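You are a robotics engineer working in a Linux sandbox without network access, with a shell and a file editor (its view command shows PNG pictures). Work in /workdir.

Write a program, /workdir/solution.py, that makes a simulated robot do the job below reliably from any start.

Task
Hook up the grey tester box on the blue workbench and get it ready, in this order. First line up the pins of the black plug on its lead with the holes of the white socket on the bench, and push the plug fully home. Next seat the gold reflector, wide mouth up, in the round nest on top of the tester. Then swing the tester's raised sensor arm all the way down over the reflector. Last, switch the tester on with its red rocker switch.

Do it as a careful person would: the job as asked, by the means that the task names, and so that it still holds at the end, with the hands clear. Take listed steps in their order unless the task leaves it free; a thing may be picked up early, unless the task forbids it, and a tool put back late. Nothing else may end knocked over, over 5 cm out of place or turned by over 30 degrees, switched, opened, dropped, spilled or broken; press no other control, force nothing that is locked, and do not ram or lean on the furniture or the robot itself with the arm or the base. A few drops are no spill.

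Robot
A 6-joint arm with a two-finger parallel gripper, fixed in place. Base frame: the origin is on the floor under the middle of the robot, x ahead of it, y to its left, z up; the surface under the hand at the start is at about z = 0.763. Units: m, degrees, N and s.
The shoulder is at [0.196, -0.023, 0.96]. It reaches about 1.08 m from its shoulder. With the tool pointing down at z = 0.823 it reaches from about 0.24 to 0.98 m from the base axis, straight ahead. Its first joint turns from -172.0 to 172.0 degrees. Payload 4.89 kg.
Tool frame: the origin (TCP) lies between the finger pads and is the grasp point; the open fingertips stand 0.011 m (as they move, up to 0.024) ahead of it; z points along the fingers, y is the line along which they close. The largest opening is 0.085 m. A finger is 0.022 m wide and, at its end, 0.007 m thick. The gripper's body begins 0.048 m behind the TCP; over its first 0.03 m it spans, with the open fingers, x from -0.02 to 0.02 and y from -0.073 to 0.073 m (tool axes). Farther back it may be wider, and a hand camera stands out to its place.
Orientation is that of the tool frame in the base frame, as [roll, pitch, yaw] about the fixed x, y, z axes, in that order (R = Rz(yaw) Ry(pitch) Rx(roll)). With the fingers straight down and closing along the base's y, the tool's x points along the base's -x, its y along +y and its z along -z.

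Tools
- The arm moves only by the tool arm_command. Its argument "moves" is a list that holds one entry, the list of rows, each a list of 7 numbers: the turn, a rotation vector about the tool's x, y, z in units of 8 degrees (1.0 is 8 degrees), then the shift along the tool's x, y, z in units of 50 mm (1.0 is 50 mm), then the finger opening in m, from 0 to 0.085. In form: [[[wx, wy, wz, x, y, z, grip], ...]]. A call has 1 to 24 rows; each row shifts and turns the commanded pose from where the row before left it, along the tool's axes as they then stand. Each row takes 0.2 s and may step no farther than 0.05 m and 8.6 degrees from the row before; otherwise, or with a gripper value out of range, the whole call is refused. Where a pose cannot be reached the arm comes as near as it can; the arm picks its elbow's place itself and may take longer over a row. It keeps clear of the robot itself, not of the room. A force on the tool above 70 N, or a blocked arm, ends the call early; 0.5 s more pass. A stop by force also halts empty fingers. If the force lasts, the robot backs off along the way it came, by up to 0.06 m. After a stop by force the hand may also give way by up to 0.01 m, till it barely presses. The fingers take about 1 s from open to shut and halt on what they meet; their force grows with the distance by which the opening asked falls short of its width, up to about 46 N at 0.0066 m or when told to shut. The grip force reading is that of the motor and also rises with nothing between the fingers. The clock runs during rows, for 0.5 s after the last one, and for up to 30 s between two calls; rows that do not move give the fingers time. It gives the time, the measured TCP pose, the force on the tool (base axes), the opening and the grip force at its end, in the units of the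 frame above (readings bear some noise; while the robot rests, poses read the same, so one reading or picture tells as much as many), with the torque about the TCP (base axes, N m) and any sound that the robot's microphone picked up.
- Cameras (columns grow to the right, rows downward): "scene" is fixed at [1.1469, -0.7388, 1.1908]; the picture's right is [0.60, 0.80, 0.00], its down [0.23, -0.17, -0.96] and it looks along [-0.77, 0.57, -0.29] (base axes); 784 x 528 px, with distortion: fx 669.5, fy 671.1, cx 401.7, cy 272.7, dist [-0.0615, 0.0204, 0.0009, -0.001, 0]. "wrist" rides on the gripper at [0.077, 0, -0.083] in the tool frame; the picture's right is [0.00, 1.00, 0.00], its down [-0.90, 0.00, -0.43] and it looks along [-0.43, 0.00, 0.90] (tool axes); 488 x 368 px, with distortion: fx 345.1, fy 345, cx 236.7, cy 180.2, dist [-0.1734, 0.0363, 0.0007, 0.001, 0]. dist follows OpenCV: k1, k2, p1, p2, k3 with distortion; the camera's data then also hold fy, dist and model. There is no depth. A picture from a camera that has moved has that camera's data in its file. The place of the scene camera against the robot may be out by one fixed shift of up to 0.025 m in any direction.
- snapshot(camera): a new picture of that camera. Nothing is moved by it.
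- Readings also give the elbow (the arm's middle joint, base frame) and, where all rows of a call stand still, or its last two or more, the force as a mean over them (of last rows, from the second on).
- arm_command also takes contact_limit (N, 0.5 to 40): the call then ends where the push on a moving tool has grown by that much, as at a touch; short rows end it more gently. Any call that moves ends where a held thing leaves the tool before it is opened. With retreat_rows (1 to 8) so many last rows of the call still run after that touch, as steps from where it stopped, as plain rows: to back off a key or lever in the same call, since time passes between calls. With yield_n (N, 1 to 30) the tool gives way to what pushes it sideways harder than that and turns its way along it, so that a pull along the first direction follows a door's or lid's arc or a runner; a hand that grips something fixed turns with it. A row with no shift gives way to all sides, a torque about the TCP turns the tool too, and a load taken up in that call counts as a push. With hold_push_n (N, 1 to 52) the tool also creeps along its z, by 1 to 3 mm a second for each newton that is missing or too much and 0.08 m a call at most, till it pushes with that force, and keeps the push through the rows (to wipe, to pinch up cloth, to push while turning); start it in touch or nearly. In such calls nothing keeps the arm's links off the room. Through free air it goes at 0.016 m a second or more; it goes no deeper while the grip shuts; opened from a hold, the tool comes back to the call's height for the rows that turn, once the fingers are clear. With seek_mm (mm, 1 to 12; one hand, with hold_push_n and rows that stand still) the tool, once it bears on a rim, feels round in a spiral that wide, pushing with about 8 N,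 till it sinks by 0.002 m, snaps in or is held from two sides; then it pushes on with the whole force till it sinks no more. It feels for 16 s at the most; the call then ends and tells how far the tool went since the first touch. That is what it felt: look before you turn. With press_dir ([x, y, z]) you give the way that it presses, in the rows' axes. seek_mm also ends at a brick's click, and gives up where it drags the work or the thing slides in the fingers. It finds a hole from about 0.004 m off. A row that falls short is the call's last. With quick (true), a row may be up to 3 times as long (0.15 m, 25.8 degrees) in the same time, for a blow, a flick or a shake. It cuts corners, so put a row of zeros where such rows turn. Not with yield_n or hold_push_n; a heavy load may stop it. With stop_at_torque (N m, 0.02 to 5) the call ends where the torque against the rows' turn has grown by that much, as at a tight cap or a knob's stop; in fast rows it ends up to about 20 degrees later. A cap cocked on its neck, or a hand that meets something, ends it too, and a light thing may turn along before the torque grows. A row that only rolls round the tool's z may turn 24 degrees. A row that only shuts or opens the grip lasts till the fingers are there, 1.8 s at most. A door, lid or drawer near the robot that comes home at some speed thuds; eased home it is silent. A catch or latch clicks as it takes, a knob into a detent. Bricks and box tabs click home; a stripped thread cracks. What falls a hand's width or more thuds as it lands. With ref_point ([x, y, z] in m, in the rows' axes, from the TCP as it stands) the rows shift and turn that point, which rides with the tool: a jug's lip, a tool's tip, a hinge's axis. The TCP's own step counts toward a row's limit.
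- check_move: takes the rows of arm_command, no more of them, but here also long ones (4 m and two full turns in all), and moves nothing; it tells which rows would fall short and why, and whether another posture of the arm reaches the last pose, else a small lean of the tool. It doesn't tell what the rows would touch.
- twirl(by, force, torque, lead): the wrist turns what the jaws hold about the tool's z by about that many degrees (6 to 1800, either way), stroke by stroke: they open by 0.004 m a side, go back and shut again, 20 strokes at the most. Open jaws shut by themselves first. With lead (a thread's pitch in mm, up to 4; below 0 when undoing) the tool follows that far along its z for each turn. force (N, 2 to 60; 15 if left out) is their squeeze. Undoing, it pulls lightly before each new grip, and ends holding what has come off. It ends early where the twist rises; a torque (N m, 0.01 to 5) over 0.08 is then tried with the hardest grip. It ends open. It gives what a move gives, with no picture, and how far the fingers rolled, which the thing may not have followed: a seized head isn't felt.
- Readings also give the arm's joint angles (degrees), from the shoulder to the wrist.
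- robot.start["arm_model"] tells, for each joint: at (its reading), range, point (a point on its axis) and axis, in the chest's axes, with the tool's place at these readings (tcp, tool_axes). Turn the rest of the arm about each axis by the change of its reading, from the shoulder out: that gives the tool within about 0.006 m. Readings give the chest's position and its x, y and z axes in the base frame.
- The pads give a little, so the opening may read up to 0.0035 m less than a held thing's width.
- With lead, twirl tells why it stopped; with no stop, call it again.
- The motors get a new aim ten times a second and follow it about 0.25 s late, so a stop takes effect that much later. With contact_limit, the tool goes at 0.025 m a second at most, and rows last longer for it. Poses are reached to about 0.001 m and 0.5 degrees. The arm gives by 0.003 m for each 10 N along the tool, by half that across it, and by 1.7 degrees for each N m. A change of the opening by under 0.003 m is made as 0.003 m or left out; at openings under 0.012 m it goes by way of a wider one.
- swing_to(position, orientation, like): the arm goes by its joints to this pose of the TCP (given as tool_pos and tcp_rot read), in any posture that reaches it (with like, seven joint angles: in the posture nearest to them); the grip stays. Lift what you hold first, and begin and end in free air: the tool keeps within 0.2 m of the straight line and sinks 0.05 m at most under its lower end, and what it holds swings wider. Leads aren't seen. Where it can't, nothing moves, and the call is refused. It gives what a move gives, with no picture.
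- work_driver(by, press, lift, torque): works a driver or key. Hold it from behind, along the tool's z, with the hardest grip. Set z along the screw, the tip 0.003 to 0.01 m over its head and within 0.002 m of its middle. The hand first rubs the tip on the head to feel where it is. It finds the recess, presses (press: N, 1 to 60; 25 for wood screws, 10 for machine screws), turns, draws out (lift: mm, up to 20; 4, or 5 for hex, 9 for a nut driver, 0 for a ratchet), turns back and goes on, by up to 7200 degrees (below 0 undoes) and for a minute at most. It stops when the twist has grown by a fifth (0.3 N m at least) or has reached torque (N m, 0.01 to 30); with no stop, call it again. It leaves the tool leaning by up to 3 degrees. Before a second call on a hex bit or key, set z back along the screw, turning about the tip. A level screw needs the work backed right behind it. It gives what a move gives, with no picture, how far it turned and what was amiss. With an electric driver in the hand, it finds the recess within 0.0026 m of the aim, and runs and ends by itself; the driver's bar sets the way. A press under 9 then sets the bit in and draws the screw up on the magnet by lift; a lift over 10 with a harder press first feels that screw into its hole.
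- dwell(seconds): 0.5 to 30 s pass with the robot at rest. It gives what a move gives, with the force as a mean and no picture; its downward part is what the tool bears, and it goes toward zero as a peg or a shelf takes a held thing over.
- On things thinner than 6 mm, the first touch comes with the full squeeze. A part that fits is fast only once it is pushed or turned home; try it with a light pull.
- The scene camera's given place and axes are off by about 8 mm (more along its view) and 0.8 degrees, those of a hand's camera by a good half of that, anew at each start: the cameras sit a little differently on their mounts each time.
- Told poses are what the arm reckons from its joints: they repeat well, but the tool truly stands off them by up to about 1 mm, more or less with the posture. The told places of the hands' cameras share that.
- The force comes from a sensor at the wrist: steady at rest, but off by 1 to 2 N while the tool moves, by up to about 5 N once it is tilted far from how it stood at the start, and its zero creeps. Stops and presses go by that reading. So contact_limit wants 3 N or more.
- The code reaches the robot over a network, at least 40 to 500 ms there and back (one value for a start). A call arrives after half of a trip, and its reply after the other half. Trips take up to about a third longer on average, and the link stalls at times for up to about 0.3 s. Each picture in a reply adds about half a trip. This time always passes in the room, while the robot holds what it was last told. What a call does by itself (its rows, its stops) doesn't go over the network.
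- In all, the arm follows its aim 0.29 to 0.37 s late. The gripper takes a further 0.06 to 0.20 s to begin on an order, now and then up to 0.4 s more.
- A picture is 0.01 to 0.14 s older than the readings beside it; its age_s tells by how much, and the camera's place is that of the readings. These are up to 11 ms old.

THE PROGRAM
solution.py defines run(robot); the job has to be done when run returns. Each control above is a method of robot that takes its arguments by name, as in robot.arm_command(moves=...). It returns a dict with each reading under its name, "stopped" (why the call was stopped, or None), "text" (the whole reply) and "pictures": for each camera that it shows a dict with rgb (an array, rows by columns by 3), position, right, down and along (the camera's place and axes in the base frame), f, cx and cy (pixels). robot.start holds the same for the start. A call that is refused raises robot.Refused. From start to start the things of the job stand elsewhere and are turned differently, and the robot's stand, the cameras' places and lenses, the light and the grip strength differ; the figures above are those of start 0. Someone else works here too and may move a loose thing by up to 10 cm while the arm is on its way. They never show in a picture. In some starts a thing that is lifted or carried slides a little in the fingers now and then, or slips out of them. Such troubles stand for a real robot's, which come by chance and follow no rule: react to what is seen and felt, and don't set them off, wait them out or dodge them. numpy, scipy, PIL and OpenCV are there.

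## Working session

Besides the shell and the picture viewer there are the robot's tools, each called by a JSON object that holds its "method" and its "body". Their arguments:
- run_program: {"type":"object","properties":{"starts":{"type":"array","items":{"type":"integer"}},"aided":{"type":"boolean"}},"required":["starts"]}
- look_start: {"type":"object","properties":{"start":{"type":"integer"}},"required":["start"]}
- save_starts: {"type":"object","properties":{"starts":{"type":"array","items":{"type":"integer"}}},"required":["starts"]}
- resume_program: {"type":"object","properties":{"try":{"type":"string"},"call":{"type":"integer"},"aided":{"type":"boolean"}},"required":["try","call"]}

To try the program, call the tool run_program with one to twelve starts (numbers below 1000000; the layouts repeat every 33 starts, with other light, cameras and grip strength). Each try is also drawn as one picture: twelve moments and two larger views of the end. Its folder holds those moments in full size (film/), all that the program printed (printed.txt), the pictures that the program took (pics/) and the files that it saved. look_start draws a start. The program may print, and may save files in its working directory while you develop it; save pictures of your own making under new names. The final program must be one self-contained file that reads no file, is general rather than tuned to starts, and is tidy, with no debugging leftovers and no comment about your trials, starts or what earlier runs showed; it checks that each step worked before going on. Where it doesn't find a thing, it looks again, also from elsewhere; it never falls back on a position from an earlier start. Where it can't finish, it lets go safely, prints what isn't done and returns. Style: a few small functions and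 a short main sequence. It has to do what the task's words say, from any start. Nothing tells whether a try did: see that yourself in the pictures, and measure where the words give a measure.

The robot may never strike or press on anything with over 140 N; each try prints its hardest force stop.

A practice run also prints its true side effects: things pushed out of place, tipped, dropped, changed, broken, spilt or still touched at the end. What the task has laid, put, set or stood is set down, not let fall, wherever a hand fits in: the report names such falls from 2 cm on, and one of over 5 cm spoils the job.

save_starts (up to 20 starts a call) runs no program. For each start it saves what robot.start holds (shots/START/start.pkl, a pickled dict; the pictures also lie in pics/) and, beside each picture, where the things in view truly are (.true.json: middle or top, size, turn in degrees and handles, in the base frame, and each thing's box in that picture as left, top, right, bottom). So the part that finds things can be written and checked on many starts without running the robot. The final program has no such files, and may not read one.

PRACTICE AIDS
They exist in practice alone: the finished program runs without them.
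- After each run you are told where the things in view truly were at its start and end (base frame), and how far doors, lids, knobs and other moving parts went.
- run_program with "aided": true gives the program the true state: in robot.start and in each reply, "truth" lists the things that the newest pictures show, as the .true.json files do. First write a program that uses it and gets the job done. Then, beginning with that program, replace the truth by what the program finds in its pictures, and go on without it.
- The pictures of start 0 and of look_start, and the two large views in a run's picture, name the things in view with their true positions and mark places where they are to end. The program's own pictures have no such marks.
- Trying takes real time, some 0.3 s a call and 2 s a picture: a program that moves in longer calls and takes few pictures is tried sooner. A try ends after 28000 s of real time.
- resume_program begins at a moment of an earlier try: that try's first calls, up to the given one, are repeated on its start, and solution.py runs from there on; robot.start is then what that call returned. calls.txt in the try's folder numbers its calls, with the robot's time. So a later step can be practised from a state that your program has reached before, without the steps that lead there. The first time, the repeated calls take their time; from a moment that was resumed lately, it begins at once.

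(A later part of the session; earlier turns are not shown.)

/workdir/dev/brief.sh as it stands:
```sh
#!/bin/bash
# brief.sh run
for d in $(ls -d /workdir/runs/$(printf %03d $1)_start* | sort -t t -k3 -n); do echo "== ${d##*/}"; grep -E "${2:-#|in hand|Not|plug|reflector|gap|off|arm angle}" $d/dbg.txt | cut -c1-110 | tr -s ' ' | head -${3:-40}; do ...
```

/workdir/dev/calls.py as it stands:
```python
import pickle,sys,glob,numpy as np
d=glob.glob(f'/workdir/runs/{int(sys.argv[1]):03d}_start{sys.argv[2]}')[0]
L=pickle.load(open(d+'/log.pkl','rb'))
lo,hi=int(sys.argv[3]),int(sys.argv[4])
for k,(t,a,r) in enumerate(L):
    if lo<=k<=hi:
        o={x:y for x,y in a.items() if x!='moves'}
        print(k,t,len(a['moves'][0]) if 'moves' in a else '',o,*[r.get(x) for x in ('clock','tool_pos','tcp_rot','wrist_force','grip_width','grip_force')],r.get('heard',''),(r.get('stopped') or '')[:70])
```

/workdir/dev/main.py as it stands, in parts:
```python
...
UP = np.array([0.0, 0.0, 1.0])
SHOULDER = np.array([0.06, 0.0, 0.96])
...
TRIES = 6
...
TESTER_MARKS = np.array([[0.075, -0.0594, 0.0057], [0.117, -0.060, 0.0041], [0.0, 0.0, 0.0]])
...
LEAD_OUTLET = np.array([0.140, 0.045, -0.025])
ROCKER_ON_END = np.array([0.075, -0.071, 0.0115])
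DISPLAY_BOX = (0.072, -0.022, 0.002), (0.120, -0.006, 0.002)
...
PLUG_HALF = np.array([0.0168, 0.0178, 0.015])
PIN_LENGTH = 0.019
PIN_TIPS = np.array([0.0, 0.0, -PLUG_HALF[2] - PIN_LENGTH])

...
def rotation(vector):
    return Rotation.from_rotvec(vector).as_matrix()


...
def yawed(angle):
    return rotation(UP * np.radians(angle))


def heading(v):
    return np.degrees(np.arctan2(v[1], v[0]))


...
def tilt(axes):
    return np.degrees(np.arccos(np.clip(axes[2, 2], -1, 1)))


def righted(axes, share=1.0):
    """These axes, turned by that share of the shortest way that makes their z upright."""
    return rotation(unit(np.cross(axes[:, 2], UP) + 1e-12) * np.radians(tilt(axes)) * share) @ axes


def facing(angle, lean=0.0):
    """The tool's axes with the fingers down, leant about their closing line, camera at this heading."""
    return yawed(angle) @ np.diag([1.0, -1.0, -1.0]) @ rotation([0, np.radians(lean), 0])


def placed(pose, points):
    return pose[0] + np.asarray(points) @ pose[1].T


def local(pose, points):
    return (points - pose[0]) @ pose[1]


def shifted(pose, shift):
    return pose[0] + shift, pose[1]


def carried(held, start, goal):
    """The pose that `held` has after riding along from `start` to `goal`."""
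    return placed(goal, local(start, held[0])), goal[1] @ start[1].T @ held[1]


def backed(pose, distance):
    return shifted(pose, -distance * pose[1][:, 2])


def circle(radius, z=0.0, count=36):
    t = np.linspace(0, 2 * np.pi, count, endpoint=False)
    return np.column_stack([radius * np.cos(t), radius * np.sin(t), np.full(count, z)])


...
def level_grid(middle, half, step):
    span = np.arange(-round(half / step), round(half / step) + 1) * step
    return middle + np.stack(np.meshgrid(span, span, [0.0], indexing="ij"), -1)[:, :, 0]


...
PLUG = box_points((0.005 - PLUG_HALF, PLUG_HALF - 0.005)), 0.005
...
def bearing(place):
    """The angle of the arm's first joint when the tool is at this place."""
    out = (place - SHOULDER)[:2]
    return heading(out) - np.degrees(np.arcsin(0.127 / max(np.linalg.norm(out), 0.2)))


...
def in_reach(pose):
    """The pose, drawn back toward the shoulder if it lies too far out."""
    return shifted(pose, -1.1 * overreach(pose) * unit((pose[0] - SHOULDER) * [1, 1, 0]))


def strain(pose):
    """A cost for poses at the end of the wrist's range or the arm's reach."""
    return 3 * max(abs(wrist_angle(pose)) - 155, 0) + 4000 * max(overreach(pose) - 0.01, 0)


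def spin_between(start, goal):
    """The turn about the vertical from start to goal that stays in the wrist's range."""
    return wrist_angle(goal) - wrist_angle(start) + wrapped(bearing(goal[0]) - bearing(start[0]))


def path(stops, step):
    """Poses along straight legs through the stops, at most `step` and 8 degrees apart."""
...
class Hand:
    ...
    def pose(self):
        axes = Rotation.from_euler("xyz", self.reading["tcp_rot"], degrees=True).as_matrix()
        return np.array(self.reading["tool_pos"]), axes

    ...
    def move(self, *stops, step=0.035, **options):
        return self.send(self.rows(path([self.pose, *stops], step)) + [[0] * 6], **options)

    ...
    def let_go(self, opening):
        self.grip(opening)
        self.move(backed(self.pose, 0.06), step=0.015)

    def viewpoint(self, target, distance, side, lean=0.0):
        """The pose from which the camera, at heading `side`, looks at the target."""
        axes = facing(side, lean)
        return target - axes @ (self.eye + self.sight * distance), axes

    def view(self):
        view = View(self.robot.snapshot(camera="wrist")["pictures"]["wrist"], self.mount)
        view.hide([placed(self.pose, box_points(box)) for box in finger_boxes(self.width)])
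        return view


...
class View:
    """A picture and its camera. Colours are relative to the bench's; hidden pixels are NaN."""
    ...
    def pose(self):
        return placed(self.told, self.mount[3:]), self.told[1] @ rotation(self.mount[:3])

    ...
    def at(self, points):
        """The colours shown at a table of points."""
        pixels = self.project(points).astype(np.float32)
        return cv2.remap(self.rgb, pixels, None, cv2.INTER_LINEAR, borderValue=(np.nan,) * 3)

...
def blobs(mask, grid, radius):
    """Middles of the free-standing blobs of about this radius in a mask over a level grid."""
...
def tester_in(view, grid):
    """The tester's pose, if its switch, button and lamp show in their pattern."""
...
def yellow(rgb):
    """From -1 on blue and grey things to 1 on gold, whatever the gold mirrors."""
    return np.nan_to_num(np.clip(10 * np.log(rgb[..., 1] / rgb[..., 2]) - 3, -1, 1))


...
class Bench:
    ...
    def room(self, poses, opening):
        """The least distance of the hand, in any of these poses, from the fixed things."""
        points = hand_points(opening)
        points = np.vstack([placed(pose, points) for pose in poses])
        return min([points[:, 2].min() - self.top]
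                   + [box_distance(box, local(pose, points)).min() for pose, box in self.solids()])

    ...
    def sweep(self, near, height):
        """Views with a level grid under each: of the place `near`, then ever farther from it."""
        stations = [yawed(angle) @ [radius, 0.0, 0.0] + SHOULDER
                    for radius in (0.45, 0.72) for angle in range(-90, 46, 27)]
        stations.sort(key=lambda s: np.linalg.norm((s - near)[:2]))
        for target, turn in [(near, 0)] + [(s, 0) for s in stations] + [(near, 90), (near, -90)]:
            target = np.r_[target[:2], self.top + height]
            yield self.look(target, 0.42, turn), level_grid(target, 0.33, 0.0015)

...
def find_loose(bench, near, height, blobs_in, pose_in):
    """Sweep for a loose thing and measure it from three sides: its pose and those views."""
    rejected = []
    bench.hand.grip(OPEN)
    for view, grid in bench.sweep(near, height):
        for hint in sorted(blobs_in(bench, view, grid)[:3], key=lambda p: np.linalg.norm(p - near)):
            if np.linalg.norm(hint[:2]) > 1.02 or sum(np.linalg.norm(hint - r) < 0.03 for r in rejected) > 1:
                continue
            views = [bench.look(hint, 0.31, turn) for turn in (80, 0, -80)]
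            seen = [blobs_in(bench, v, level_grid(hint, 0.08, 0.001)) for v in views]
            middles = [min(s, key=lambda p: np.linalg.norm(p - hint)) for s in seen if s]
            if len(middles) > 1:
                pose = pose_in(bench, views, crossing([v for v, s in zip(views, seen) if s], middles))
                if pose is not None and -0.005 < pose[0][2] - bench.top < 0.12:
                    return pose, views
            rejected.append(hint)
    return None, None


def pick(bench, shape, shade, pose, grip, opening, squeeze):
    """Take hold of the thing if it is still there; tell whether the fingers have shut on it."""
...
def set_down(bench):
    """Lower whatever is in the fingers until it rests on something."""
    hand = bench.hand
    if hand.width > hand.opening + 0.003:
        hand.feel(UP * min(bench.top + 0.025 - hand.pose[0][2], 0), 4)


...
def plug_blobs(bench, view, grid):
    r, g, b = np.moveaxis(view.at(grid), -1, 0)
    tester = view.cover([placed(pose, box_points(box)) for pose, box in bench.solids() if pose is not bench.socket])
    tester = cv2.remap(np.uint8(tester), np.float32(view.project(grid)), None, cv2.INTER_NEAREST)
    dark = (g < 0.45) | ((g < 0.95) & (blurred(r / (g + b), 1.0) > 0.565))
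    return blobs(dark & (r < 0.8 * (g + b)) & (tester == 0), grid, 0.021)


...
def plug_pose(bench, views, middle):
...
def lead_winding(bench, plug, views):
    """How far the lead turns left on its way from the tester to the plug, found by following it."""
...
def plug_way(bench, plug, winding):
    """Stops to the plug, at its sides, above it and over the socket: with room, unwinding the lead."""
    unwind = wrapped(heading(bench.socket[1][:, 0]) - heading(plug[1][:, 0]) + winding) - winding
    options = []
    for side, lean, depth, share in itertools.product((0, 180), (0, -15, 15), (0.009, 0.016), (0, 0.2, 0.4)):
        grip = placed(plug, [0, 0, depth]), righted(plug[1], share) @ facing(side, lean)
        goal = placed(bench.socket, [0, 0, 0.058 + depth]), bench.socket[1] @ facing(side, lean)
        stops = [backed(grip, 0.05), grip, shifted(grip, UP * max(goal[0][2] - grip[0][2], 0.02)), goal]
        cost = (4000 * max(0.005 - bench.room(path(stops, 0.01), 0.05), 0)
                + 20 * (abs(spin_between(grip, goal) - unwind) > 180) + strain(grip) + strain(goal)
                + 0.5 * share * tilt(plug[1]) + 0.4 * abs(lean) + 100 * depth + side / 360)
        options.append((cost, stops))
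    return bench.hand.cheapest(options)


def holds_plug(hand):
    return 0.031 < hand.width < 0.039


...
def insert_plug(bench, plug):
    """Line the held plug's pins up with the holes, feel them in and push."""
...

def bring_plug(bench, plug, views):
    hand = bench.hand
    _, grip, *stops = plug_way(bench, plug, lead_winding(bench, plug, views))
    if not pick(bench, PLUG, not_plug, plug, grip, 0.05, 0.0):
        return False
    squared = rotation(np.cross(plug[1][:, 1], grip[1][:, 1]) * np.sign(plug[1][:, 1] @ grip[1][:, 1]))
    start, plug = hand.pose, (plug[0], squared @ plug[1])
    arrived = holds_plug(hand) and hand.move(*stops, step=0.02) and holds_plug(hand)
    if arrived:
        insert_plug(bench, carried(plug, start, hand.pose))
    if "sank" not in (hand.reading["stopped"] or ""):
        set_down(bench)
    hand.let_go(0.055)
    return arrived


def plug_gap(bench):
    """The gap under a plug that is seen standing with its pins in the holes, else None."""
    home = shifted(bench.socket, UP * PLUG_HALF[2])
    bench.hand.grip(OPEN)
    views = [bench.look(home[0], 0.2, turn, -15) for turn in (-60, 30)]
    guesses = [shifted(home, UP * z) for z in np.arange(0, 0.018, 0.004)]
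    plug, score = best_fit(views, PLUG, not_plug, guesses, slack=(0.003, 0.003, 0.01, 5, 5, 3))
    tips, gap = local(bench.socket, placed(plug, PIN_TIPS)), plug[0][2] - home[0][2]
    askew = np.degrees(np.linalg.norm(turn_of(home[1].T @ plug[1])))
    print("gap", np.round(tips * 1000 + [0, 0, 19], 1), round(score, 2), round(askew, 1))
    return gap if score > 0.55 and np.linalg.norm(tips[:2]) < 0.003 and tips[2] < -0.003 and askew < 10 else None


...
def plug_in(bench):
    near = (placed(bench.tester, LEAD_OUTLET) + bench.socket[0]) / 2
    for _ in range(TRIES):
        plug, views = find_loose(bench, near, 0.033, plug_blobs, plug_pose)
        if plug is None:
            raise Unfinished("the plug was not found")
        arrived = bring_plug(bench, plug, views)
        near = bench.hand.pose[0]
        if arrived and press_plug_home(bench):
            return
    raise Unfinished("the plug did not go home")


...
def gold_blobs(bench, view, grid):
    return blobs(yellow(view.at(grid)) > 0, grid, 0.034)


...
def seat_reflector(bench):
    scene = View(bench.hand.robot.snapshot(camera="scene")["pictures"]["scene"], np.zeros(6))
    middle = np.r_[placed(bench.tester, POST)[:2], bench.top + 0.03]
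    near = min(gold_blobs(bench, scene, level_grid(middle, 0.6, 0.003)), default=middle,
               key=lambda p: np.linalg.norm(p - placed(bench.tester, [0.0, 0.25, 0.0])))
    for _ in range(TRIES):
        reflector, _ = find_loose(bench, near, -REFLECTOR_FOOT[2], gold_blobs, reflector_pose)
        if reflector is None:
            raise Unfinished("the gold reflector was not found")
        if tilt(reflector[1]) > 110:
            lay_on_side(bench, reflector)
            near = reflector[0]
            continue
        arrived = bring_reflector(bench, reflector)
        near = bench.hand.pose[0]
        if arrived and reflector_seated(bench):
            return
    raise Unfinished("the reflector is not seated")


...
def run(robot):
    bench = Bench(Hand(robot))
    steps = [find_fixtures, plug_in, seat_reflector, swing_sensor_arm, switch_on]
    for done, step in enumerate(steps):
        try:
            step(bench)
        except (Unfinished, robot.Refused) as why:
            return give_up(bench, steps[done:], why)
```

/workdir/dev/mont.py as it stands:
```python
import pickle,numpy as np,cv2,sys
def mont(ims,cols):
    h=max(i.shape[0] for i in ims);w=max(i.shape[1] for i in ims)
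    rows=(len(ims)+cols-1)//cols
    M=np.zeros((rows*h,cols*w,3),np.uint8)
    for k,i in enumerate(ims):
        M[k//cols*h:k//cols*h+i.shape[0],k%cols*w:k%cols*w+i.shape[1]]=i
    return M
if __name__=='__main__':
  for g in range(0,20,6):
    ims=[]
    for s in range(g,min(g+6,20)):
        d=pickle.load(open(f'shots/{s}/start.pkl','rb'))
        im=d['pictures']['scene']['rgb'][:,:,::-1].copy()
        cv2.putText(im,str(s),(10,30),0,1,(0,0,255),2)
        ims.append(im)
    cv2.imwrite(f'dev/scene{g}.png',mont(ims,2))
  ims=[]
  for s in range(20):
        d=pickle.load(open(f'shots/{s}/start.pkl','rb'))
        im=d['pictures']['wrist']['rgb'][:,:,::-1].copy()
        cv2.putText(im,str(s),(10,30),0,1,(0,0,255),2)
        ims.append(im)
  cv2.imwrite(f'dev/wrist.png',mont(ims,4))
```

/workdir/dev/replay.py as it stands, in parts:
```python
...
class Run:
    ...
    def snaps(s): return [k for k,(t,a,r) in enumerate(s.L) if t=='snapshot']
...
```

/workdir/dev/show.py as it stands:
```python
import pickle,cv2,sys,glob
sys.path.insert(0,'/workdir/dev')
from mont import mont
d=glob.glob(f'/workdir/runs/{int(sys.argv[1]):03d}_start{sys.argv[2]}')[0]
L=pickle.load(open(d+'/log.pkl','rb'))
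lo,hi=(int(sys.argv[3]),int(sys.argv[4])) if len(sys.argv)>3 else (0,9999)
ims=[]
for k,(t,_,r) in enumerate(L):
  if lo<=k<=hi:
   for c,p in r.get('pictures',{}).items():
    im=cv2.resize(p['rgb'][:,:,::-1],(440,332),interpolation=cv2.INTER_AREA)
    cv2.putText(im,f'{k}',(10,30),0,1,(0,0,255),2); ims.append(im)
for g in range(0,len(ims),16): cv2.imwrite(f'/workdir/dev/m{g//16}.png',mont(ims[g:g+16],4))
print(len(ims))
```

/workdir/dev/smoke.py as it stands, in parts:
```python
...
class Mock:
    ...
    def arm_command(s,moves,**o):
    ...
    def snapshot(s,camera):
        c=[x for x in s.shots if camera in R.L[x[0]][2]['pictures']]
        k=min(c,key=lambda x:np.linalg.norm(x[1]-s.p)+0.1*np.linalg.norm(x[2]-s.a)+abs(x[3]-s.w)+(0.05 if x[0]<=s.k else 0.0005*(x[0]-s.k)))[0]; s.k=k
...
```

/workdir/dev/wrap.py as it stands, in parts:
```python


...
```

```bash
cd /workdir; dev/brief.sh 22 "#|in hand|reflector \[|plug \[|gap|off|set |width|touch|pushed|Not" 60 | cut -c1-80 | awk '/^==/{printf "\n%s\n",$0; next}{printf "%s |",$0}' | sed 's/stopped in row//; s/reflector/R/g; s/in hand/H/g'
```

```text
== 022_start73
 37 plug [ 0.5971 -0.2697 0.7931] -81.6 16.9 0.81 5.65 | 37 # MOVED [18. 14.3 -4.3] 19 | 43 width 0.0 | 54 plug [ 0.5985 -0.2576 0.7932] -63.1 16.3 0.78 5.65 | 60 width 0.0361 | 62 H [-0.4 -0.1 9.5] [-0. -1.2 -0.6] 0.89 | 64 touch [ 0.3 -0.2 -6.4] | 65 pushed [ 0.5 0.1 -19.7] snap | 72 gap [ 0.3 -0.1 -0.3] 0.89 0.5 | 82 R [ 0.1869 -0.3554 0.8071] 0.4 0.86 | 82 # MOVED [14.3 12.4 0.1] -12 | 89 width 0.0707 | 94 H [19.3 -1. -0.6 0.1] -41441 | 97 set [0.8 0.2 0.4] |105 off [-0.1 0.6 -0.5] 0.9 0.74 |
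== 022_start76
 35 plug [ 0.5814 -0.3162 0.8006] -169.9 32.7 0.73 2.75 | 35 # MOVED [ 5.3 5.6 -4.3] -10 | 41 width 0.0358 | 44 H [-5. -0.2 12.8] [ 0.2 11. 0.1] 0.87 | 46 touch [-0.3 -0.1 0.3] | 47 pushed [ -1.6 0.1 -19.6] snap | 54 gap [ 0.2 -0.1 -0.5] 0.91 0.7 | 64 R [ 0.2526 -0.5242 0.815 ] 1.1 0.88 | 64 # MOVED [-9.1 2.2 0.1] 12 | 71 width 0.0742 | 76 H [-7.2 -1.1 1. 0.5] -25754 | 79 set [-1.1 -0.3 0.9] | 87 off [-0.4 1.3 -1.1] 1.3 0.72 |
== 022_start77
 37 plug [ 0.6987 -0.2258 0.7995] 44.9 4.6 0.91 6.4 | 37 # MOVED [15.3 -0.4 -0.1] -1 | 43 width 0.0364 | 45 H [-11. 0. 5.2] [ 0.1 27.1 0.3] 0.7 | 47 touch [-0.5 -0.1 5.5] | 48 pushed [12.4 -0.2 -3.1] None | 50 H [-13.4 -0.1 7. ] [ 0.1 -8.3 -0.3] 0.85 | 52 touch [ 0. 0.4 -1.7] | 53 pushed [ -2.7 -0.1 -19.3] None | 60 gap [ 0.1 -0. 1.9] 0.81 1.5 | 70 gap [ 0.1 -0.1 -0.8] 0.9 0.4 | 80 R [ 0.3462 -0.1384 0.8116] 1.1 0.93 | 80 # MOVED [15. -8.1 -0.1] 4 | 97 R [ 0.3415 -0.1368 0.8114] 0.7 0.92 |104 width 0.0734 |109 H [ 0.6 -0.9 -1. 0.5] -28666 |112 set [-0. -0.6 0.2] |120 off [ 0.1 0.5 -0.6] 1.2 0.74 |
== 022_start78
 29 plug [ 0.6468 -0.307 0.7933] 96.1 0.3 0.94 6.57 | 29 # MOVED [-8.9 22.3 -0.1] 18 | 45 plug [ 0.6469 -0.307 0.7934] 96.1 1.0 0.94 6.47 | 51 width 0.0361 | 53 H [-0.1 0. 9.5] [ 0.3 -5.7 0. ] 0.92 | 55 touch [ 0.1 0.1 -5.8] | 56 pushed [ 0.4 0.2 -19.7] snap | 63 gap [-0.3 0.1 -0.3] 0.9 0.6 | 73 R [ 0.3056 -0.2781 0.8059] 0.5 0.92 | 73 # MOVED [-0.9 11.4 0.1] -9 | 80 width 0.0728 | 85 H [12.2 -4.3 -1.7 -6.3] -30261 | 88 set [-0.5 0.6 -0. ] | 96 off [-1.1 0.3 -0.6] 0.5 0.69 |
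== 022_start79
 33 plug [ 0.7649 -0.2478 0.7968] -20.8 3.0 0.9 5.41 | 33 # MOVED [13.1 10.7 -0.5] -14 | 39 width 0.0341 | 41 H [-1.7 -1.8 38.8] [ 0.4 25.6 0.3] 0.33 | 49 gap [ 1.8 2.7 11.9] 0.18 2.5 | 58 plug [0.9883 0.1248 0.8362] 139.2 1.7 0.23 -0.24 | 64 plug [ 0.7736 -0.2422 0.7974] -19.6 2.2 0.91 5.59 | 70 width 0.036 | 72 H [-0.5 -0.5 9.4] [ 0.1 3.8 -0.6] 0.91 | 74 touch [-0.4 -0.5 -0.9] | 75 pushed [ -1.2 -0.4 -19. ] snap | 82 gap [ 0.5 -0.1 -0.4] 0.91 1.8 | 92 R [ 0.3002 -0.2605 0.8095] 0.6 0.89 | 92 # MOVED [ 1.8 -7.2 0.1] -11 | 99 width 0.0737 |104 H [ 0.7 -1.5 -1. 0. ] -29461 |107 set [-0.6 0.7 1.3] |115 off [-0.9 1.7 -0.7] 1.1 0.63 |
== 022_start80
 29 plug [ 0.758 -0.3538 0.797 ] -142.2 0.2 0.91 6.2 | 29 # MOVED [28.5 6.7 -0. ] 17 | 35 width 0.0 | 46 plug [ 0.7453 -0.355 0.7965] -151.7 1.1 0.9 6.63 | 52 width 0.036 | 55 H [ 0.2 -0.1 8.5] [-0.1 -0.2 -1.4] 0.89 | 57 touch [-0. -0.3 -5.7] | 58 pushed [ -0.1 -0.3 -19.5] snap | 65 gap [ 0.3 -0.2 -0.5] 0.93 0.6 | 75 R [ 0.3722 -0.205 0.8098] 0.8 0.92 | 75 # MOVED [ 2.1 -5.7 0.1] 15 | 82 width 0.0723 | 87 H [ 6.3 -1. -1.1 -0.4] -27815 | 90 set [-0.1 0.5 1. ] | 98 off [ 0.2 -0.3 -0.4] 1.2 0.67 |
== 022_start81
 31 plug [ 0.7853 -0.266 0.7838] 56.0 1.6 0.93 6.33 | 31 # MOVED [14. 18.8 -0.6] 4 | 47 plug [ 0.7855 -0.2663 0.7838] 55.8 2.3 0.93 6.32 | 53 width 0.036 | 55 H [ 1.1 -0. 8.5] [ 0.4 -3. -0.4] 0.93 | 57 touch [ 0.7 -0. -1.5] | 58 pushed [ 1.3 -0.1 -18.6] snap | 65 gap [-0.2 0.1 0.2] 0.81 1.3 | 75 R [ 0.2489 -0.29 0.7967] 0.2 0.86 | 75 # MOVED [10.4 14.8 0. ] 2 | 92 R [ 0.2398 -0.2862 0.7969] 0.2 0.83 | 99 width 0.0744 |104 H [ 1.4 -2.5 -1.5 -3.9] -35976 |107 set [-0.3 0.3 0.4] |115 off [-1.3 0.4 -0.7] 0.6 0.69 |
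== 022_start82
 29 plug [ 0.7171 -0.1206 0.7998] -81.5 3.2 0.91 5.53 | 29 # MOVED [-23.1 15.3 0.8] 16 | 35 width 0.0107 | 47 plug [ 0.7322 -0.1183 0.7921] -72.6 39.7 0.88 4.72 | 53 width 0.042 | 65 plug [ 0.7299 -0.1174 0.792 ] -72.9 40.0 0.88 4.31 | 71 width 0.042 | 83 plug [ 0.7276 -0.1178 0.7923] -73.8 38.8 0.9 4.69 | 89 width 0.0391 |101 plug [ 0.7265 -0.1177 0.7922] -74.2 39.4 0.89 4.99 |107 width 0.042 |119 plug [ 0.7254 -0.1174 0.7922] -74.0 39.4 0.87 4.37 |125 width 0.0423 |128 Stopped: the plug did not go home. Not done: plug in, seat R, swing  |
```

```bash
cd /workdir/dev; python show.py 22 82 24 70; grep choice ../runs/022_start82/dbg.txt; python calls.py 22 82 50 57 | cut -c1-150
```

```text
14
 30 choice 0 [np.float64(1.4)] 0 61
 48 choice 0 [np.float64(10.0)] 0 61
 66 choice 0 [np.float64(10.1)] 0 61
 84 choice 0 [np.float64(9.3)] 0 61
102 choice 0 [np.float64(10.0)] 0 61
120 choice 0 [np.float64(10.0)] 0 61
50 arm_command 8 {} 85.6 [0.7009, -0.1279, 0.8545] [156.1, 0.1, 107.6] [-1.2, 0.4, 0.3] 0.0499 0.0  
51 snapshot  {'camera': 'wrist'} None None None None None None  
52 arm_command 12 {'contact_limit': 6} 89.0 [0.723, -0.1215, 0.8046] [156.2, 0.1, 107.6] [-1.1, 0.6, 0.2] 0.0499 0.1  
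53 arm_command 1 {} 90.9 [0.7227, -0.1216, 0.8067] [156.1, 0.0, 107.5] [-1.3, 0.2, 4.5] 0.042 46.2  
54 arm_command 5 {'contact_limit': 4} 92.1 [0.723, -0.1218, 0.8076] [156.2, 0.0, 107.6] [-1.6, 0.4, 3.0] 0.0415 43.5  stopped in row 2: the force on t
55 arm_command 1 {} 93.5 [0.7228, -0.1208, 0.8065] [156.1, -0.1, 107.6] [-1.1, 0.4, 0.2] 0.0548 0.0  
56 arm_command 6 {} 95.4 [0.6995, -0.1285, 0.8614] [156.0, 0.0, 107.5] [-1.1, 0.6, -0.3] 0.0548 0.1  
57 arm_command 1 {} 96.8 [0.6995, -0.1284, 0.8614] [156.1, 0.0, 107.5] [-1.1, 0.4, -0.1] 0.0847 0.1  
```

View /workdir/dev/m0.png

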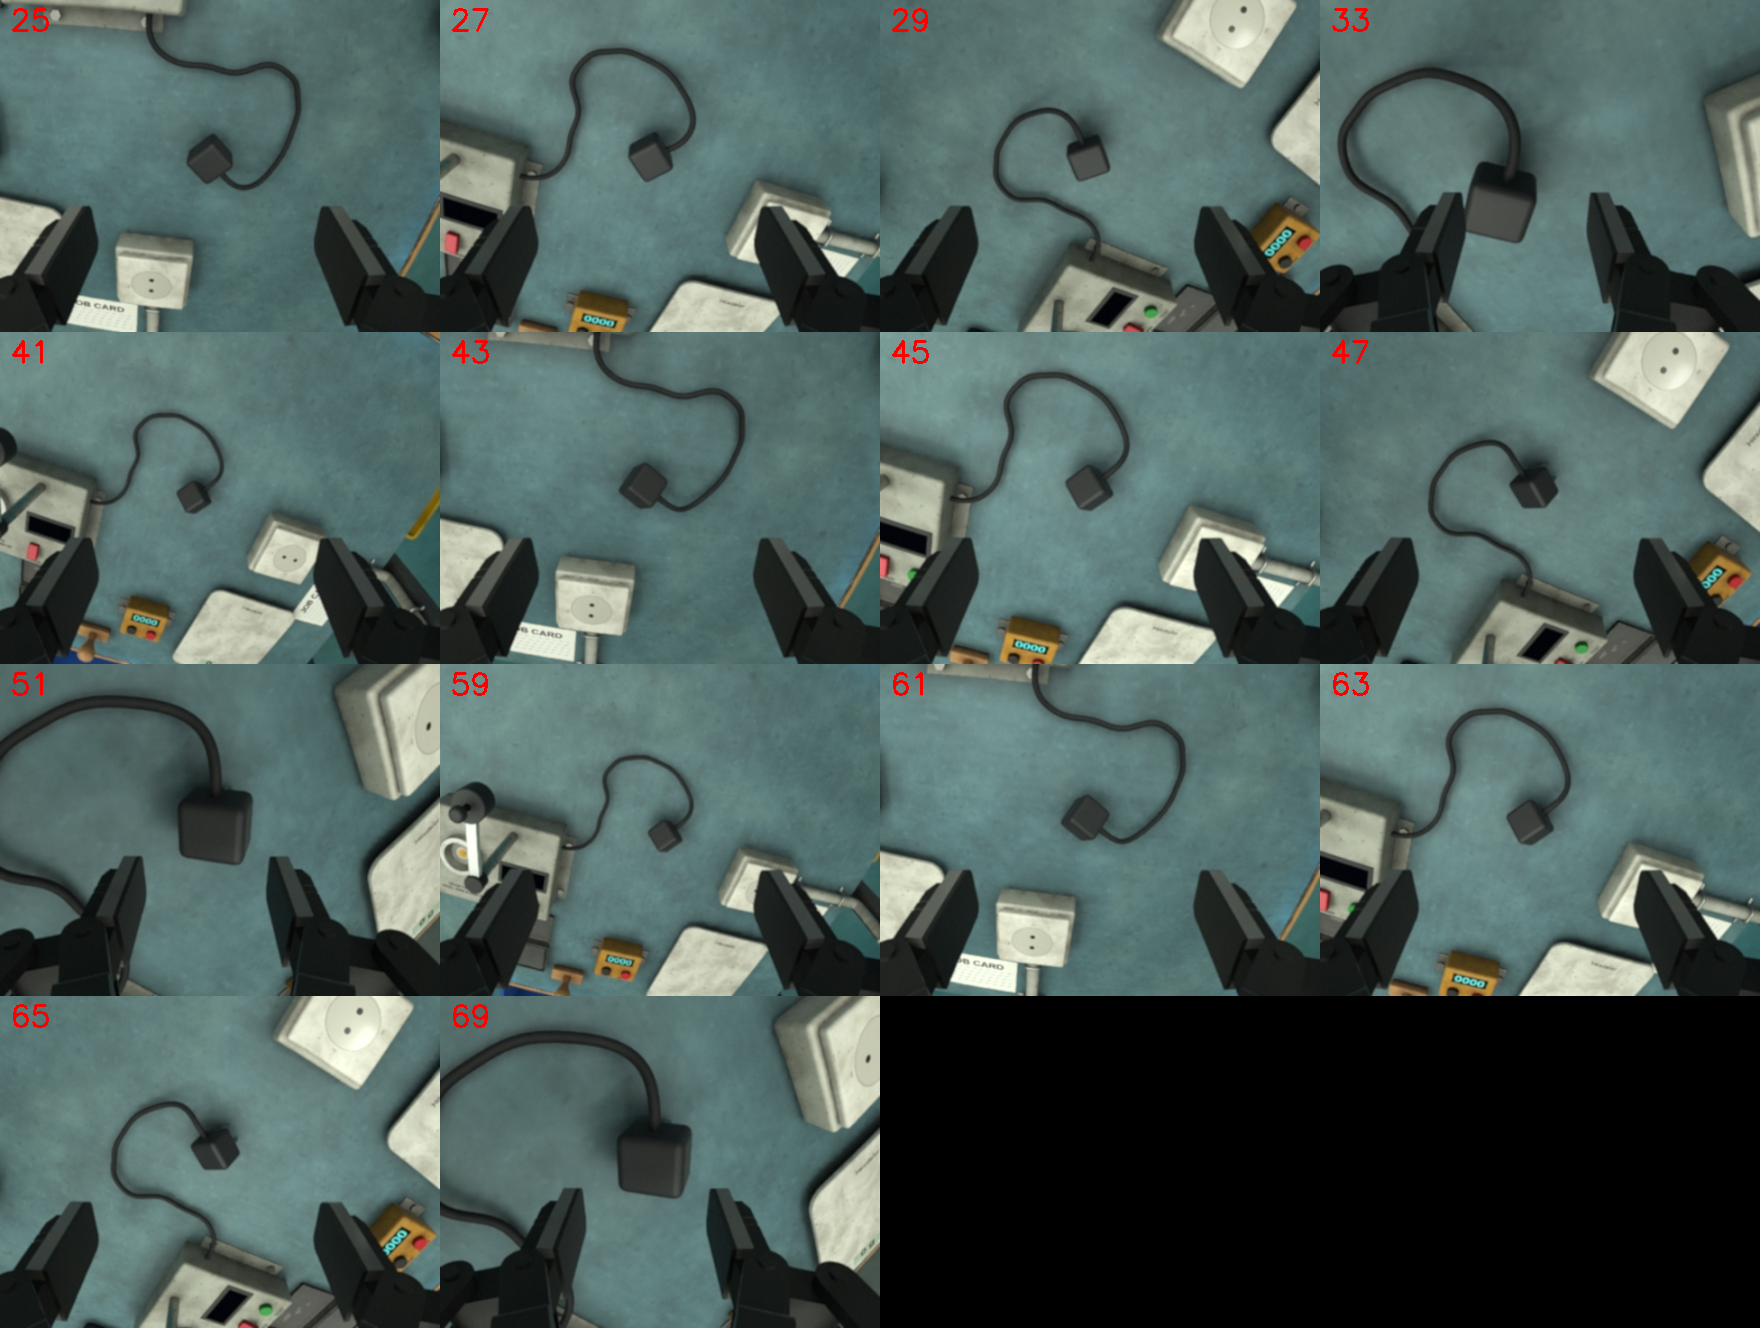

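```bash
cd /workdir/dev; python - <<'E'
s=open('main.py').read()
old=s[s.index("    for side, lean, depth, share in itertools.product((0, 180)"):s.index("def holds_plug")]
new='''    for side, lean, depth, share in itertools.product((0, 180), (0, -15, 15), (0.009, 0.014, 0.019), (0, 0.2, 0.4)):
        grip = placed(plug, [0, 0, depth]), righted(plug[1], share) @ facing(side, lean)
        goal = placed(bench.socket, [0, 0, 0.058 + depth]), bench.socket[1] @ facing(side, lean)
        stops = [backed(grip, 0.05), grip, shifted(grip, UP * max(goal[0][2] - grip[0][2], 0.02)), goal]
        cost = (4000 * max(0.004 - bench.room(path(stops, 0.01), PLUG_APPROACH), 0)
                + 20 * (abs(spin_between(grip, goal) - unwind) > 180) + strain(grip) + strain(goal)
                + 1.5 * share * tilt(plug[1]) + 0.4 * abs(lean) + 100 * depth + side / 360)
        options.append((cost, stops))
    return bench.hand.cheapest(options)


'''
s=s.replace(old,new)
s=s.replace("PIN_LENGTH = 0.019\n","PLUG_APPROACH = 0.046\nPIN_LENGTH = 0.019\n")
old=s[s.index("def bring_plug"):s.index("def plug_gap")]
new='''def bring_plug(bench, plug, views):
    """Carry the plug to the socket and insert it; one that is gripped askew is only stood upright."""
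    hand = bench.hand
    _, grip, *stops = plug_way(bench, plug, lead_winding(bench, plug, views))
    if not pick(bench, PLUG, not_plug, plug, grip, PLUG_APPROACH, 0.0):
        return False
    start = hand.pose
    if hand.width > 0.039:
        hand.move(carried(start, plug, (plug[0] + UP * 0.02, righted(plug[1]))), step=0.004)
    arrived = holds_plug(hand) and hand.move(*stops, step=0.02) and holds_plug(hand)
    if arrived:
        squared = rotation(np.cross(plug[1][:, 1], grip[1][:, 1]) * np.sign(plug[1][:, 1] @ grip[1][:, 1]))
        insert_plug(bench, carried((plug[0], squared @ plug[1]), start, hand.pose))
    if "sank" not in (hand.reading["stopped"] or ""):
        set_down(bench)
    hand.let_go(0.055)
    return arrived


'''
s=s.replace(old,new)
open('main.py','w').write(s)
E
cat > t27.py <<'E'
from replay import *
import main,io,contextlib,os
from multiprocessing import Pool
def one(a):
    R=Run(*a[:2]); k=a[2]; b=R.bench; out=[]
    ks=[j for j in R.snaps() if j<=k][-3:]; vs=[R.view(j) for j in ks]
    def cheapest(options):
        i=int(np.argmin([o[0] for o in options])); out.append((options[i][0],list(itertools.product((0, 180), (0, -15, 15), (9,14,19), (0, 0.2, 0.4)))[i],b.room(path(options[i][1],0.01),0.046)*1000)); return options[i][1]
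    b.hand.cheapest=cheapest
    with contextlib.redirect_stdout(io.StringIO()):
        p=plug_pose(b,vs,np.array(a[3]))
        plug_way(b,p,lead_winding(b,p,vs))
    return f"{a[:3]} roll {np.degrees(np.arcsin(p[1][2,1])):.0f} pitch {np.degrees(np.arcsin(p[1][2,0])):.0f} cost {out[0][0]:.1f} {out[0][1]} room {out[0][2]:.1f}"
jobs=[];seen=set()
for d in sorted(glob.glob('/workdir/runs/0*_start*')):
    n,s=d.split('/')[-1].split('_start'); n=int(n)
    if n in (11,12,13,15,16,21,22):
        for i,l in enumerate([l for l in open(d+'/dbg.txt') if re.match(r' *\d+ plug \[',l)][:2]):
            x=[float(v) for v in re.findall(r'-?\d+\.?\d*',l)]
            key=(int(s)%33,i,round(x[5]/8))
            if x[6]>0.5 and key not in seen and (i==0 or x[5]>12): seen.add(key); jobs.append((n,s,int(x[0]),x[1:4]))
cv2.setNumThreads(1)
with Pool(2) as P: print('\n'.join(P.map(one,jobs)))
E
time python t27.py
```

```text
(11, '17', 35) roll 0 pitch 1 cost 0.9 (0, 0, 9, 0) room 21.8
(11, '18', 33) roll 3 pitch 0 cost 0.9 (0, 0, 9, 0) room 19.9
(11, '19', 29) roll -5 pitch -0 cost 1.4 (180, 0, 9, 0) room 18.9
(11, '8', 29) roll 11 pitch -1 cost 1.4 (180, 0, 9, 0) room 15.0
(12, '33', 31) roll 12 pitch -0 cost 0.9 (0, 0, 9, 0) room 6.8
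(12, '34', 31) roll -2 pitch 0 cost 1.4 (180, 0, 9, 0) room 20.4
(12, '35', 31) roll 15 pitch 1 cost 0.9 (0, 0, 9, 0) room 13.7
(12, '36', 33) roll -0 pitch 1 cost 0.9 (0, 0, 9, 0) room 21.0
(12, '37', 29) roll -19 pitch 2 cost 1.4 (180, 0, 9, 0) room 9.9
(12, '38', 35) roll 3 pitch 0 cost 19.4 (0, 0, 19, 0.4) room 0.1
(12, '39', 35) roll 4 pitch -0 cost 1.4 (180, 0, 9, 0) room 19.1
(12, '40', 29) roll 17 pitch -0 cost 7.4 (180, -15, 9, 0) room 9.8
(12, '42', 31) roll 1 pitch 0 cost 0.9 (0, 0, 9, 0) room 20.4
(13, '43', 33) roll 32 pitch 6 cost 0.9 (0, 0, 9, 0) room 4.5
(13, '44', 37) roll 4 pitch 0 cost 0.9 (0, 0, 9, 0) room 19.3
(13, '45', 31) roll 0 pitch 0 cost 0.9 (0, 0, 9, 0) room 21.1
(13, '46', 29) roll 3 pitch -0 cost 1.4 (180, 0, 9, 0) room 19.6
(13, '47', 33) roll -0 pitch 0 cost 1.4 (180, 0, 9, 0) room 21.1
(13, '48', 35) roll 2 pitch 0 cost 0.9 (0, 0, 9, 0) room 20.5
(15, '49', 29) roll -3 pitch 0 cost 1.4 (180, 0, 9, 0) room 19.6
(16, '70', 49) roll -20 pitch 3 cost 7.4 (180, 15, 9, 0) room 8.7
(16, '74', 53) roll 15 pitch -0 cost 1.4 (180, 0, 9, 0) room 12.2
(21, '68', 49) roll 18 pitch 0 cost 0.9 (0, 0, 9, 0) room 11.3
(22, '73', 54) roll 16 pitch -1 cost 6.3 (180, 0, 9, 0.2) room 5.9
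(22, '77', 37) roll 5 pitch 0 cost 0.9 (0, 0, 9, 0) room 19.3
(22, '82', 47) roll 40 pitch 0 cost 2.4 (180, 0, 19, 0) room 4.6
real	0m31.156s
user	0m52.277s
sys	0m7.588s
```

```bash
cd /workdir/dev; cat > wrapresume2.py <<'E'

_run2 = run
def run(robot):
    class P:
        Refused = robot.Refused
        def __getattr__(self, n): return getattr(robot, n)
    p = P()
    r = dict(robot.arm_command(moves=[[[0] * 6 + [0.085]]]))
    r["pictures"] = {c: robot.snapshot(camera=c)["pictures"][c] for c in ("scene", "wrist")}
    p.start = r
    _run2(p)
E
cat main.py wrap.py wrapresume2.py > ../solution.py; sed -n 38,43p ../runs/022_start82/calls.txt
```

```text
38 65.2 s arm_command
39 67.0 s arm_command
40 69.5 s arm_command
41 69.6 s snapshot
42 72.7 s arm_command
43 72.9 s snapshot
```

{"method": "resume_program", "body": {"try": "022_start82", "call": 41}}

```text
start 82: the program ran to its end; ended at 284 s after 108 calls; force stops 0; side effects: none; picture: runs/023_start82/film.png
truly, at the start (base frame, m): tester plug middle [0.717, -0.121, 0.791], turned -82.0 degrees; socket middle [0.868, -0.015, 0.797], turned 51.0 degrees; gold reflector middle [0.419, -0.12, 0.79], turned 130.0 degrees; tester nest top [0.634, -0.398, 0.811], turned 51.0 degrees; sensor arm middle [0.583, -0.268, 0.919], turned to 120.0 degrees (shut 0.0, open 120.0); power switch middle [0.727, -0.377, 0.817], turned to -12.0 degrees (shut -12.0, open 12.0); tester lead middle [0.664, -0.145, 0.78]; test button middle [0.754, -0.345, 0.816], slid to -0.0 (shut 0.0, open 0.003); frosted lens middle [0.47, -0.462, 0.772], turned 51.0 degrees; black lens tray middle [0.502, -0.49, 0.775], turned 48.0 degrees
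truly, at the end (base frame, m): tester plug middle [0.868, -0.015, 0.814], turned 51.0 degrees; socket middle [0.868, -0.015, 0.797], turned 51.0 degrees; gold reflector middle [0.634, -0.399, 0.835], turned -5.0 degrees; tester nest top [0.634, -0.398, 0.811], turned 51.0 degrees; sensor arm middle [0.636, -0.377, 0.919], turned to -0.0 degrees (shut 0.0, open 120.0); power switch middle [0.729, -0.378, 0.817], turned to 12.0 degrees (shut -12.0, open 12.0); test button middle [0.754, -0.345, 0.816], slid to -0.0 (shut 0.0, open 0.003); ink pad middle [0.835, -0.445, 0.774], turned 51.0 degrees; tester lead middle [0.746, -0.125, 0.795]; count button middle [0.937, -0.313, 0.806], slid to -0.0 (shut 0.0, open 0.003); reset button middle [0.96, -0.285, 0.806], slid to -0.0 (shut 0.0, open 0.003); rubber stamp middle [0.952, -0.411, 0.805], turned 51.0 degrees; black lens tray middle [0.502, -0.49, 0.775], turned 48.0 degrees; frosted lens middle [0.47, -0.462, 0.772], turned 51.0 degrees; bench scale middle [1.046, -0.159, 0.775], turned 47.0 degrees
truly, parts that move: sensor arm turns from 0 (shut) to 120 (open) degrees: 120 at the start, -0 to 120 on the way, -0 at the end; power switch turns from -12 (shut) to 12 (open) degrees: -12 at the start, -12 to 12 on the way, 12 at the end; test button slides from 0 (shut) to 3 (open) mm: -0 at the start, -0 to -0 on the way, -0 at the end; count button slides from 0 (shut) to 3 (open) mm: -0 at the start, -0 to -0 on the way, -0 at the end; reset button slides from 0 (shut) to 3 (open) mm: -0 at the start, -0 to -0 on the way, -0 at the end; bench scale tare button slides from 0 (shut) to 2 (open) mm: -0 at the start, -0 to -0 on the way, -0 at the end
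```

```bash
cd /workdir; cut -c1-120 runs/023_start82/dbg.txt
```

```text
  8 calibrated [np.float64(0.07)]
 20 calibrated [np.float64(0.08), np.float64(0.03)]
 20 found [ 0.6344 -0.3982  0.8112] [ 0.8679 -0.0146  0.8081] 119.5 [-2.2  12.84 -0.3   0.64  5.13  2.52] 50.9 50.88
 29 plug [ 0.7322 -0.1181  0.7922] -72.9 39.6 0.85 4.78
 30 choice 0 [np.float64(2.4)] 0 61
 33 recheck [ 0.9 -0.2  0.3] 0.79
 35 width 0.0365
 38 in hand [-0.5  0.  19.2] [ 0.1 -3.2 -1.5] 0.9
 40 touch [ 0.8 -0.3 -1.9]
 41 pushed [  1.2  -0.1 -19.3] snap
 48 gap [0.4 0.3 0.1] 0.89 0.4
 58 reflector [ 0.4197 -0.1199  0.8117] 1.3 0.94
 59 choice 0 [np.float64(0.0)] 0 124
 63 recheck [-0.4 -0.1  2.5] 0.9
 65 width 0.0739
 66 choice 0 [np.float64(2.1)] 1 131
 67 choice 0 [np.float64(0.6)] 1 131
 70 in hand [ 0.9 -1.8 -1.8  0.5] -32790
 71 choice 0 [np.float64(3.7)] 1 -4
 73 set [-0.8  0.3  0.4]
 81 off [-0.3  0.5 -1.2] 0.5 0.72
 87 knob 119.7 [-7.5, 5.7, -0.3]
 88 knob 5.1 [-3.5, 1.2, 0.7]
 96 arm angle 0.0
100 switch 10 1.0
101 switch 16 4.3
102 switch 24 4.5
105 display 0.28 1.99
```

```bash
cd /workdir/dev; cat > t28.py <<'E'
from replay import *
import time
res=[]
for d in sorted(glob.glob('/workdir/runs/0*_start*')):
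    n,s=d.split('/')[-1].split('_start'); n=int(n)
    if n in (9,11,12,13,16,21,22):
        R=Run(n,s)
        if R.bench.tester is None: continue
        v=View(R.start['pictures']['scene'],np.zeros(6)); T=R.bench.tester
        t=time.time(); p=tester_in(v,level_grid(np.array([0.55,-0.2,0.808]),0.65,0.002))
        kf=[k for k in R.snaps() if k<int([l for l in open(d+'/dbg.txt') if 'found [' in l][0].split()[0])]
        sight=v.pose[1]@[0,0.25,1]; w=v.pose[0]+sight*(0.763-v.pose[0][2])/min(sight[2],-0.2); w[:2]*=np.clip(np.linalg.norm(w[:2]),0.5,0.75)/np.linalg.norm(w[:2])
        res.append((int(s),-1 if p is None else round(1000*np.linalg.norm((p[0]-T[0])[:2])),len(kf)-9,round(1000*np.linalg.norm((w-placed(T,[.06,0,0]))[:2])),round(heading(R.start['tool_pos']))))
print(res); r=np.array(res); print((r[:,1]>=0).mean(), r[:,2].mean())
E
python t28.py
```

```text
[(10, -1, 3, 263, -51), (11, 31, 3, 182, -70), (12, -1, 1, 188, -6), (13, -1, 7, 287, 7), (14, 31, 0, 35, -27), (15, 12, 0, 79, -40), (16, -1, 4, 195, -47), (7, -1, 2, 284, 8), (8, -1, 0, 211, 20), (9, -1, 2, 304, 3), (17, 514, 3, 193, -47), (18, -1, 2, 187, -34), (19, 30, 0, 205, 5), (8, -1, 0, 211, 20), (33, 41, 1, 220, 3), (34, -1, 1, 208, -23), (35, -1, 1, 190, -20), (36, -1, 2, 341, -35), (37, 25, 0, 141, -44), (38, -1, 3, 314, -70), (39, 25, 3, 207, -10), (40, -1, 0, 183, -26), (41, -1, 3, 275, -56), (42, 3, 1, 125, -26), (43, -1, 2, 199, -25), (44, 35, 4, 199, -51), (45, 22, 1, 205, 4), (46, -1, 0, 153, -59), (47, 13, 2, 222, -3), (48, -1, 3, 234, -5), (49, 34, 0, 107, -32), (50, 44, 1, 169, -51), (51, 23, 1, 160, -46), (52, -1, 2, 179, -27), (70, 11, 0, 162, -23), (74, -1, 3, 307, 19), (66, 28, 0, 95, -36), (67, -1, 1, 164, -47), (68, -1, 1, 193, -4), (69, -1, 3, 171, -64), (71, 41, 0, 162, -41), (72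, 27, 0, 46, -6), (75, 8, 0, 97, -22), (73, -1, 4, 399, 5), (76, 39, 3, 261, -6), (77, -1, 4, 262, 15), (78, -1, 0, 193, -71), (79, 22, 2, 184, -19), (80, -1, 0, 163, -52), (81, 8, 1, 274, -20), (82, 15, 0, 177, -18)]
0.47058823529411764 1.5686274509803921
```

```bash
cd /workdir/dev; python - <<'E'
s=open('main.py').read()
s=s.replace('''                    for radius in (0.45, 0.72) for angle in range(-90, 46, 27)]''','''                    for radius in (0.42, 0.63, 0.84) for angle in np.arange(-90, 46, 14 / radius)]''')
s=s.replace('''            if np.linalg.norm(hint[:2]) > 1.02 or sum(np.linalg.norm(hint - r) < 0.03 for r in rejected) > 1:''','''            if sum(np.linalg.norm(hint - r) < 0.03 for r in rejected) > 1:''')
s=s.replace('''    return blobs(dark & (r < 0.8 * (g + b)) & (tester == 0), grid, 0.021)
''','''    found = blobs(dark & (r < 0.8 * (g + b)) & (tester == 0), grid, 0.021)
    return [p for p in found if np.linalg.norm(local(bench.tester, p) - LEAD_OUTLET) < LEAD_LENGTH]
''')
s=s.replace('''ROCKER_ON_END =''','''LEAD_LENGTH = 0.44
ROCKER_ON_END =''',1)
s=s.replace('''    return blobs(yellow(view.at(grid)) > 0, grid, 0.034)
''','''    return [p for p in blobs(yellow(view.at(grid)) > 0, grid, 0.034) if np.linalg.norm(p - SHOULDER) < 0.87]
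''')
a=s.index('    scene = View(bench.hand.robot.snapshot(camera="scene")'); b=s.index('    for _ in range(TRIES):\n        reflector, _ = find_loose')
s=s[:a]+'    near = 0.6 * bench.tester[0] + 0.4 * SHOULDER\n'+s[b:]
s=s.replace("except (Unfinished, robot.Refused) as why:","except (Unfinished, robot.Refused, np.linalg.LinAlgError) as why:")
open('main.py','w').write(s)
E
cat > t29.py <<'E'
from replay import *
R=Run(22,82); v=R.view(2); h=R.hand; h.mount[:]=0
eye_local=local(h.pose,v.told[0]); ax_local=h.pose[1].T@v.told[1]
def cam(target,turn=0):
    p=in_reach(h.viewpoint(target,0.42,bearing(target)+180+turn)); v.told=placed(p,eye_local),p[1]@ax_local
def seen(points): return np.isfinite(v.at(points)[...,0]).all(1)
rs=np.random.RandomState(0); N=3000
def samples(r0,r1,a0,a1):
    r=rs.uniform(r0,r1,N); a=np.radians(rs.uniform(a0,a1,N)); return np.c_[0.06+r*np.cos(a),r*np.sin(a),np.full(N,0.808)]
P=samples(0.55,0.85,-70,0); marks=np.vstack([m+circle(r*2.6,count=8) for m,r in zip(TESTER_MARKS,(0.01,0.008,0.006))])
T=np.array([p+marks@yawed(heading(p)+90+rs.uniform(-25,25)).T for p in P])
Q=samples(0.3,0.87,-85,30); B=Q[:,None]+circle(0.055,count=10)
for name,st in (('old',[(r,a) for r in (0.45,0.72) for a in range(-90,46,27)]),('new',[(r,a) for r in (0.42,0.63,0.84) for a in np.arange(-90,46,14/r)])):
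    ct=np.zeros(N);cb=np.zeros(N)
    for r,a in st:
        t=yawed(a)@[r,0,0]+SHOULDER; t[2]=0.808; cam(t); ct+=seen(T); cb+=seen(B)
    print(name,len(st),'tester',np.bincount(ct.astype(int))/N*100,'blob',np.bincount(cb.astype(int))/N*100)
E
python t29.py
```

```text
old 12 tester [16.5 36.  31.1 16.4] blob [ 6.2 23.4 50.7 19.7]
new 21 tester [ 0.2  4.3 36.  49.6  8.7  1.3] blob [ 0.   6.8 42.9 37.8 11.5  1. ]
```

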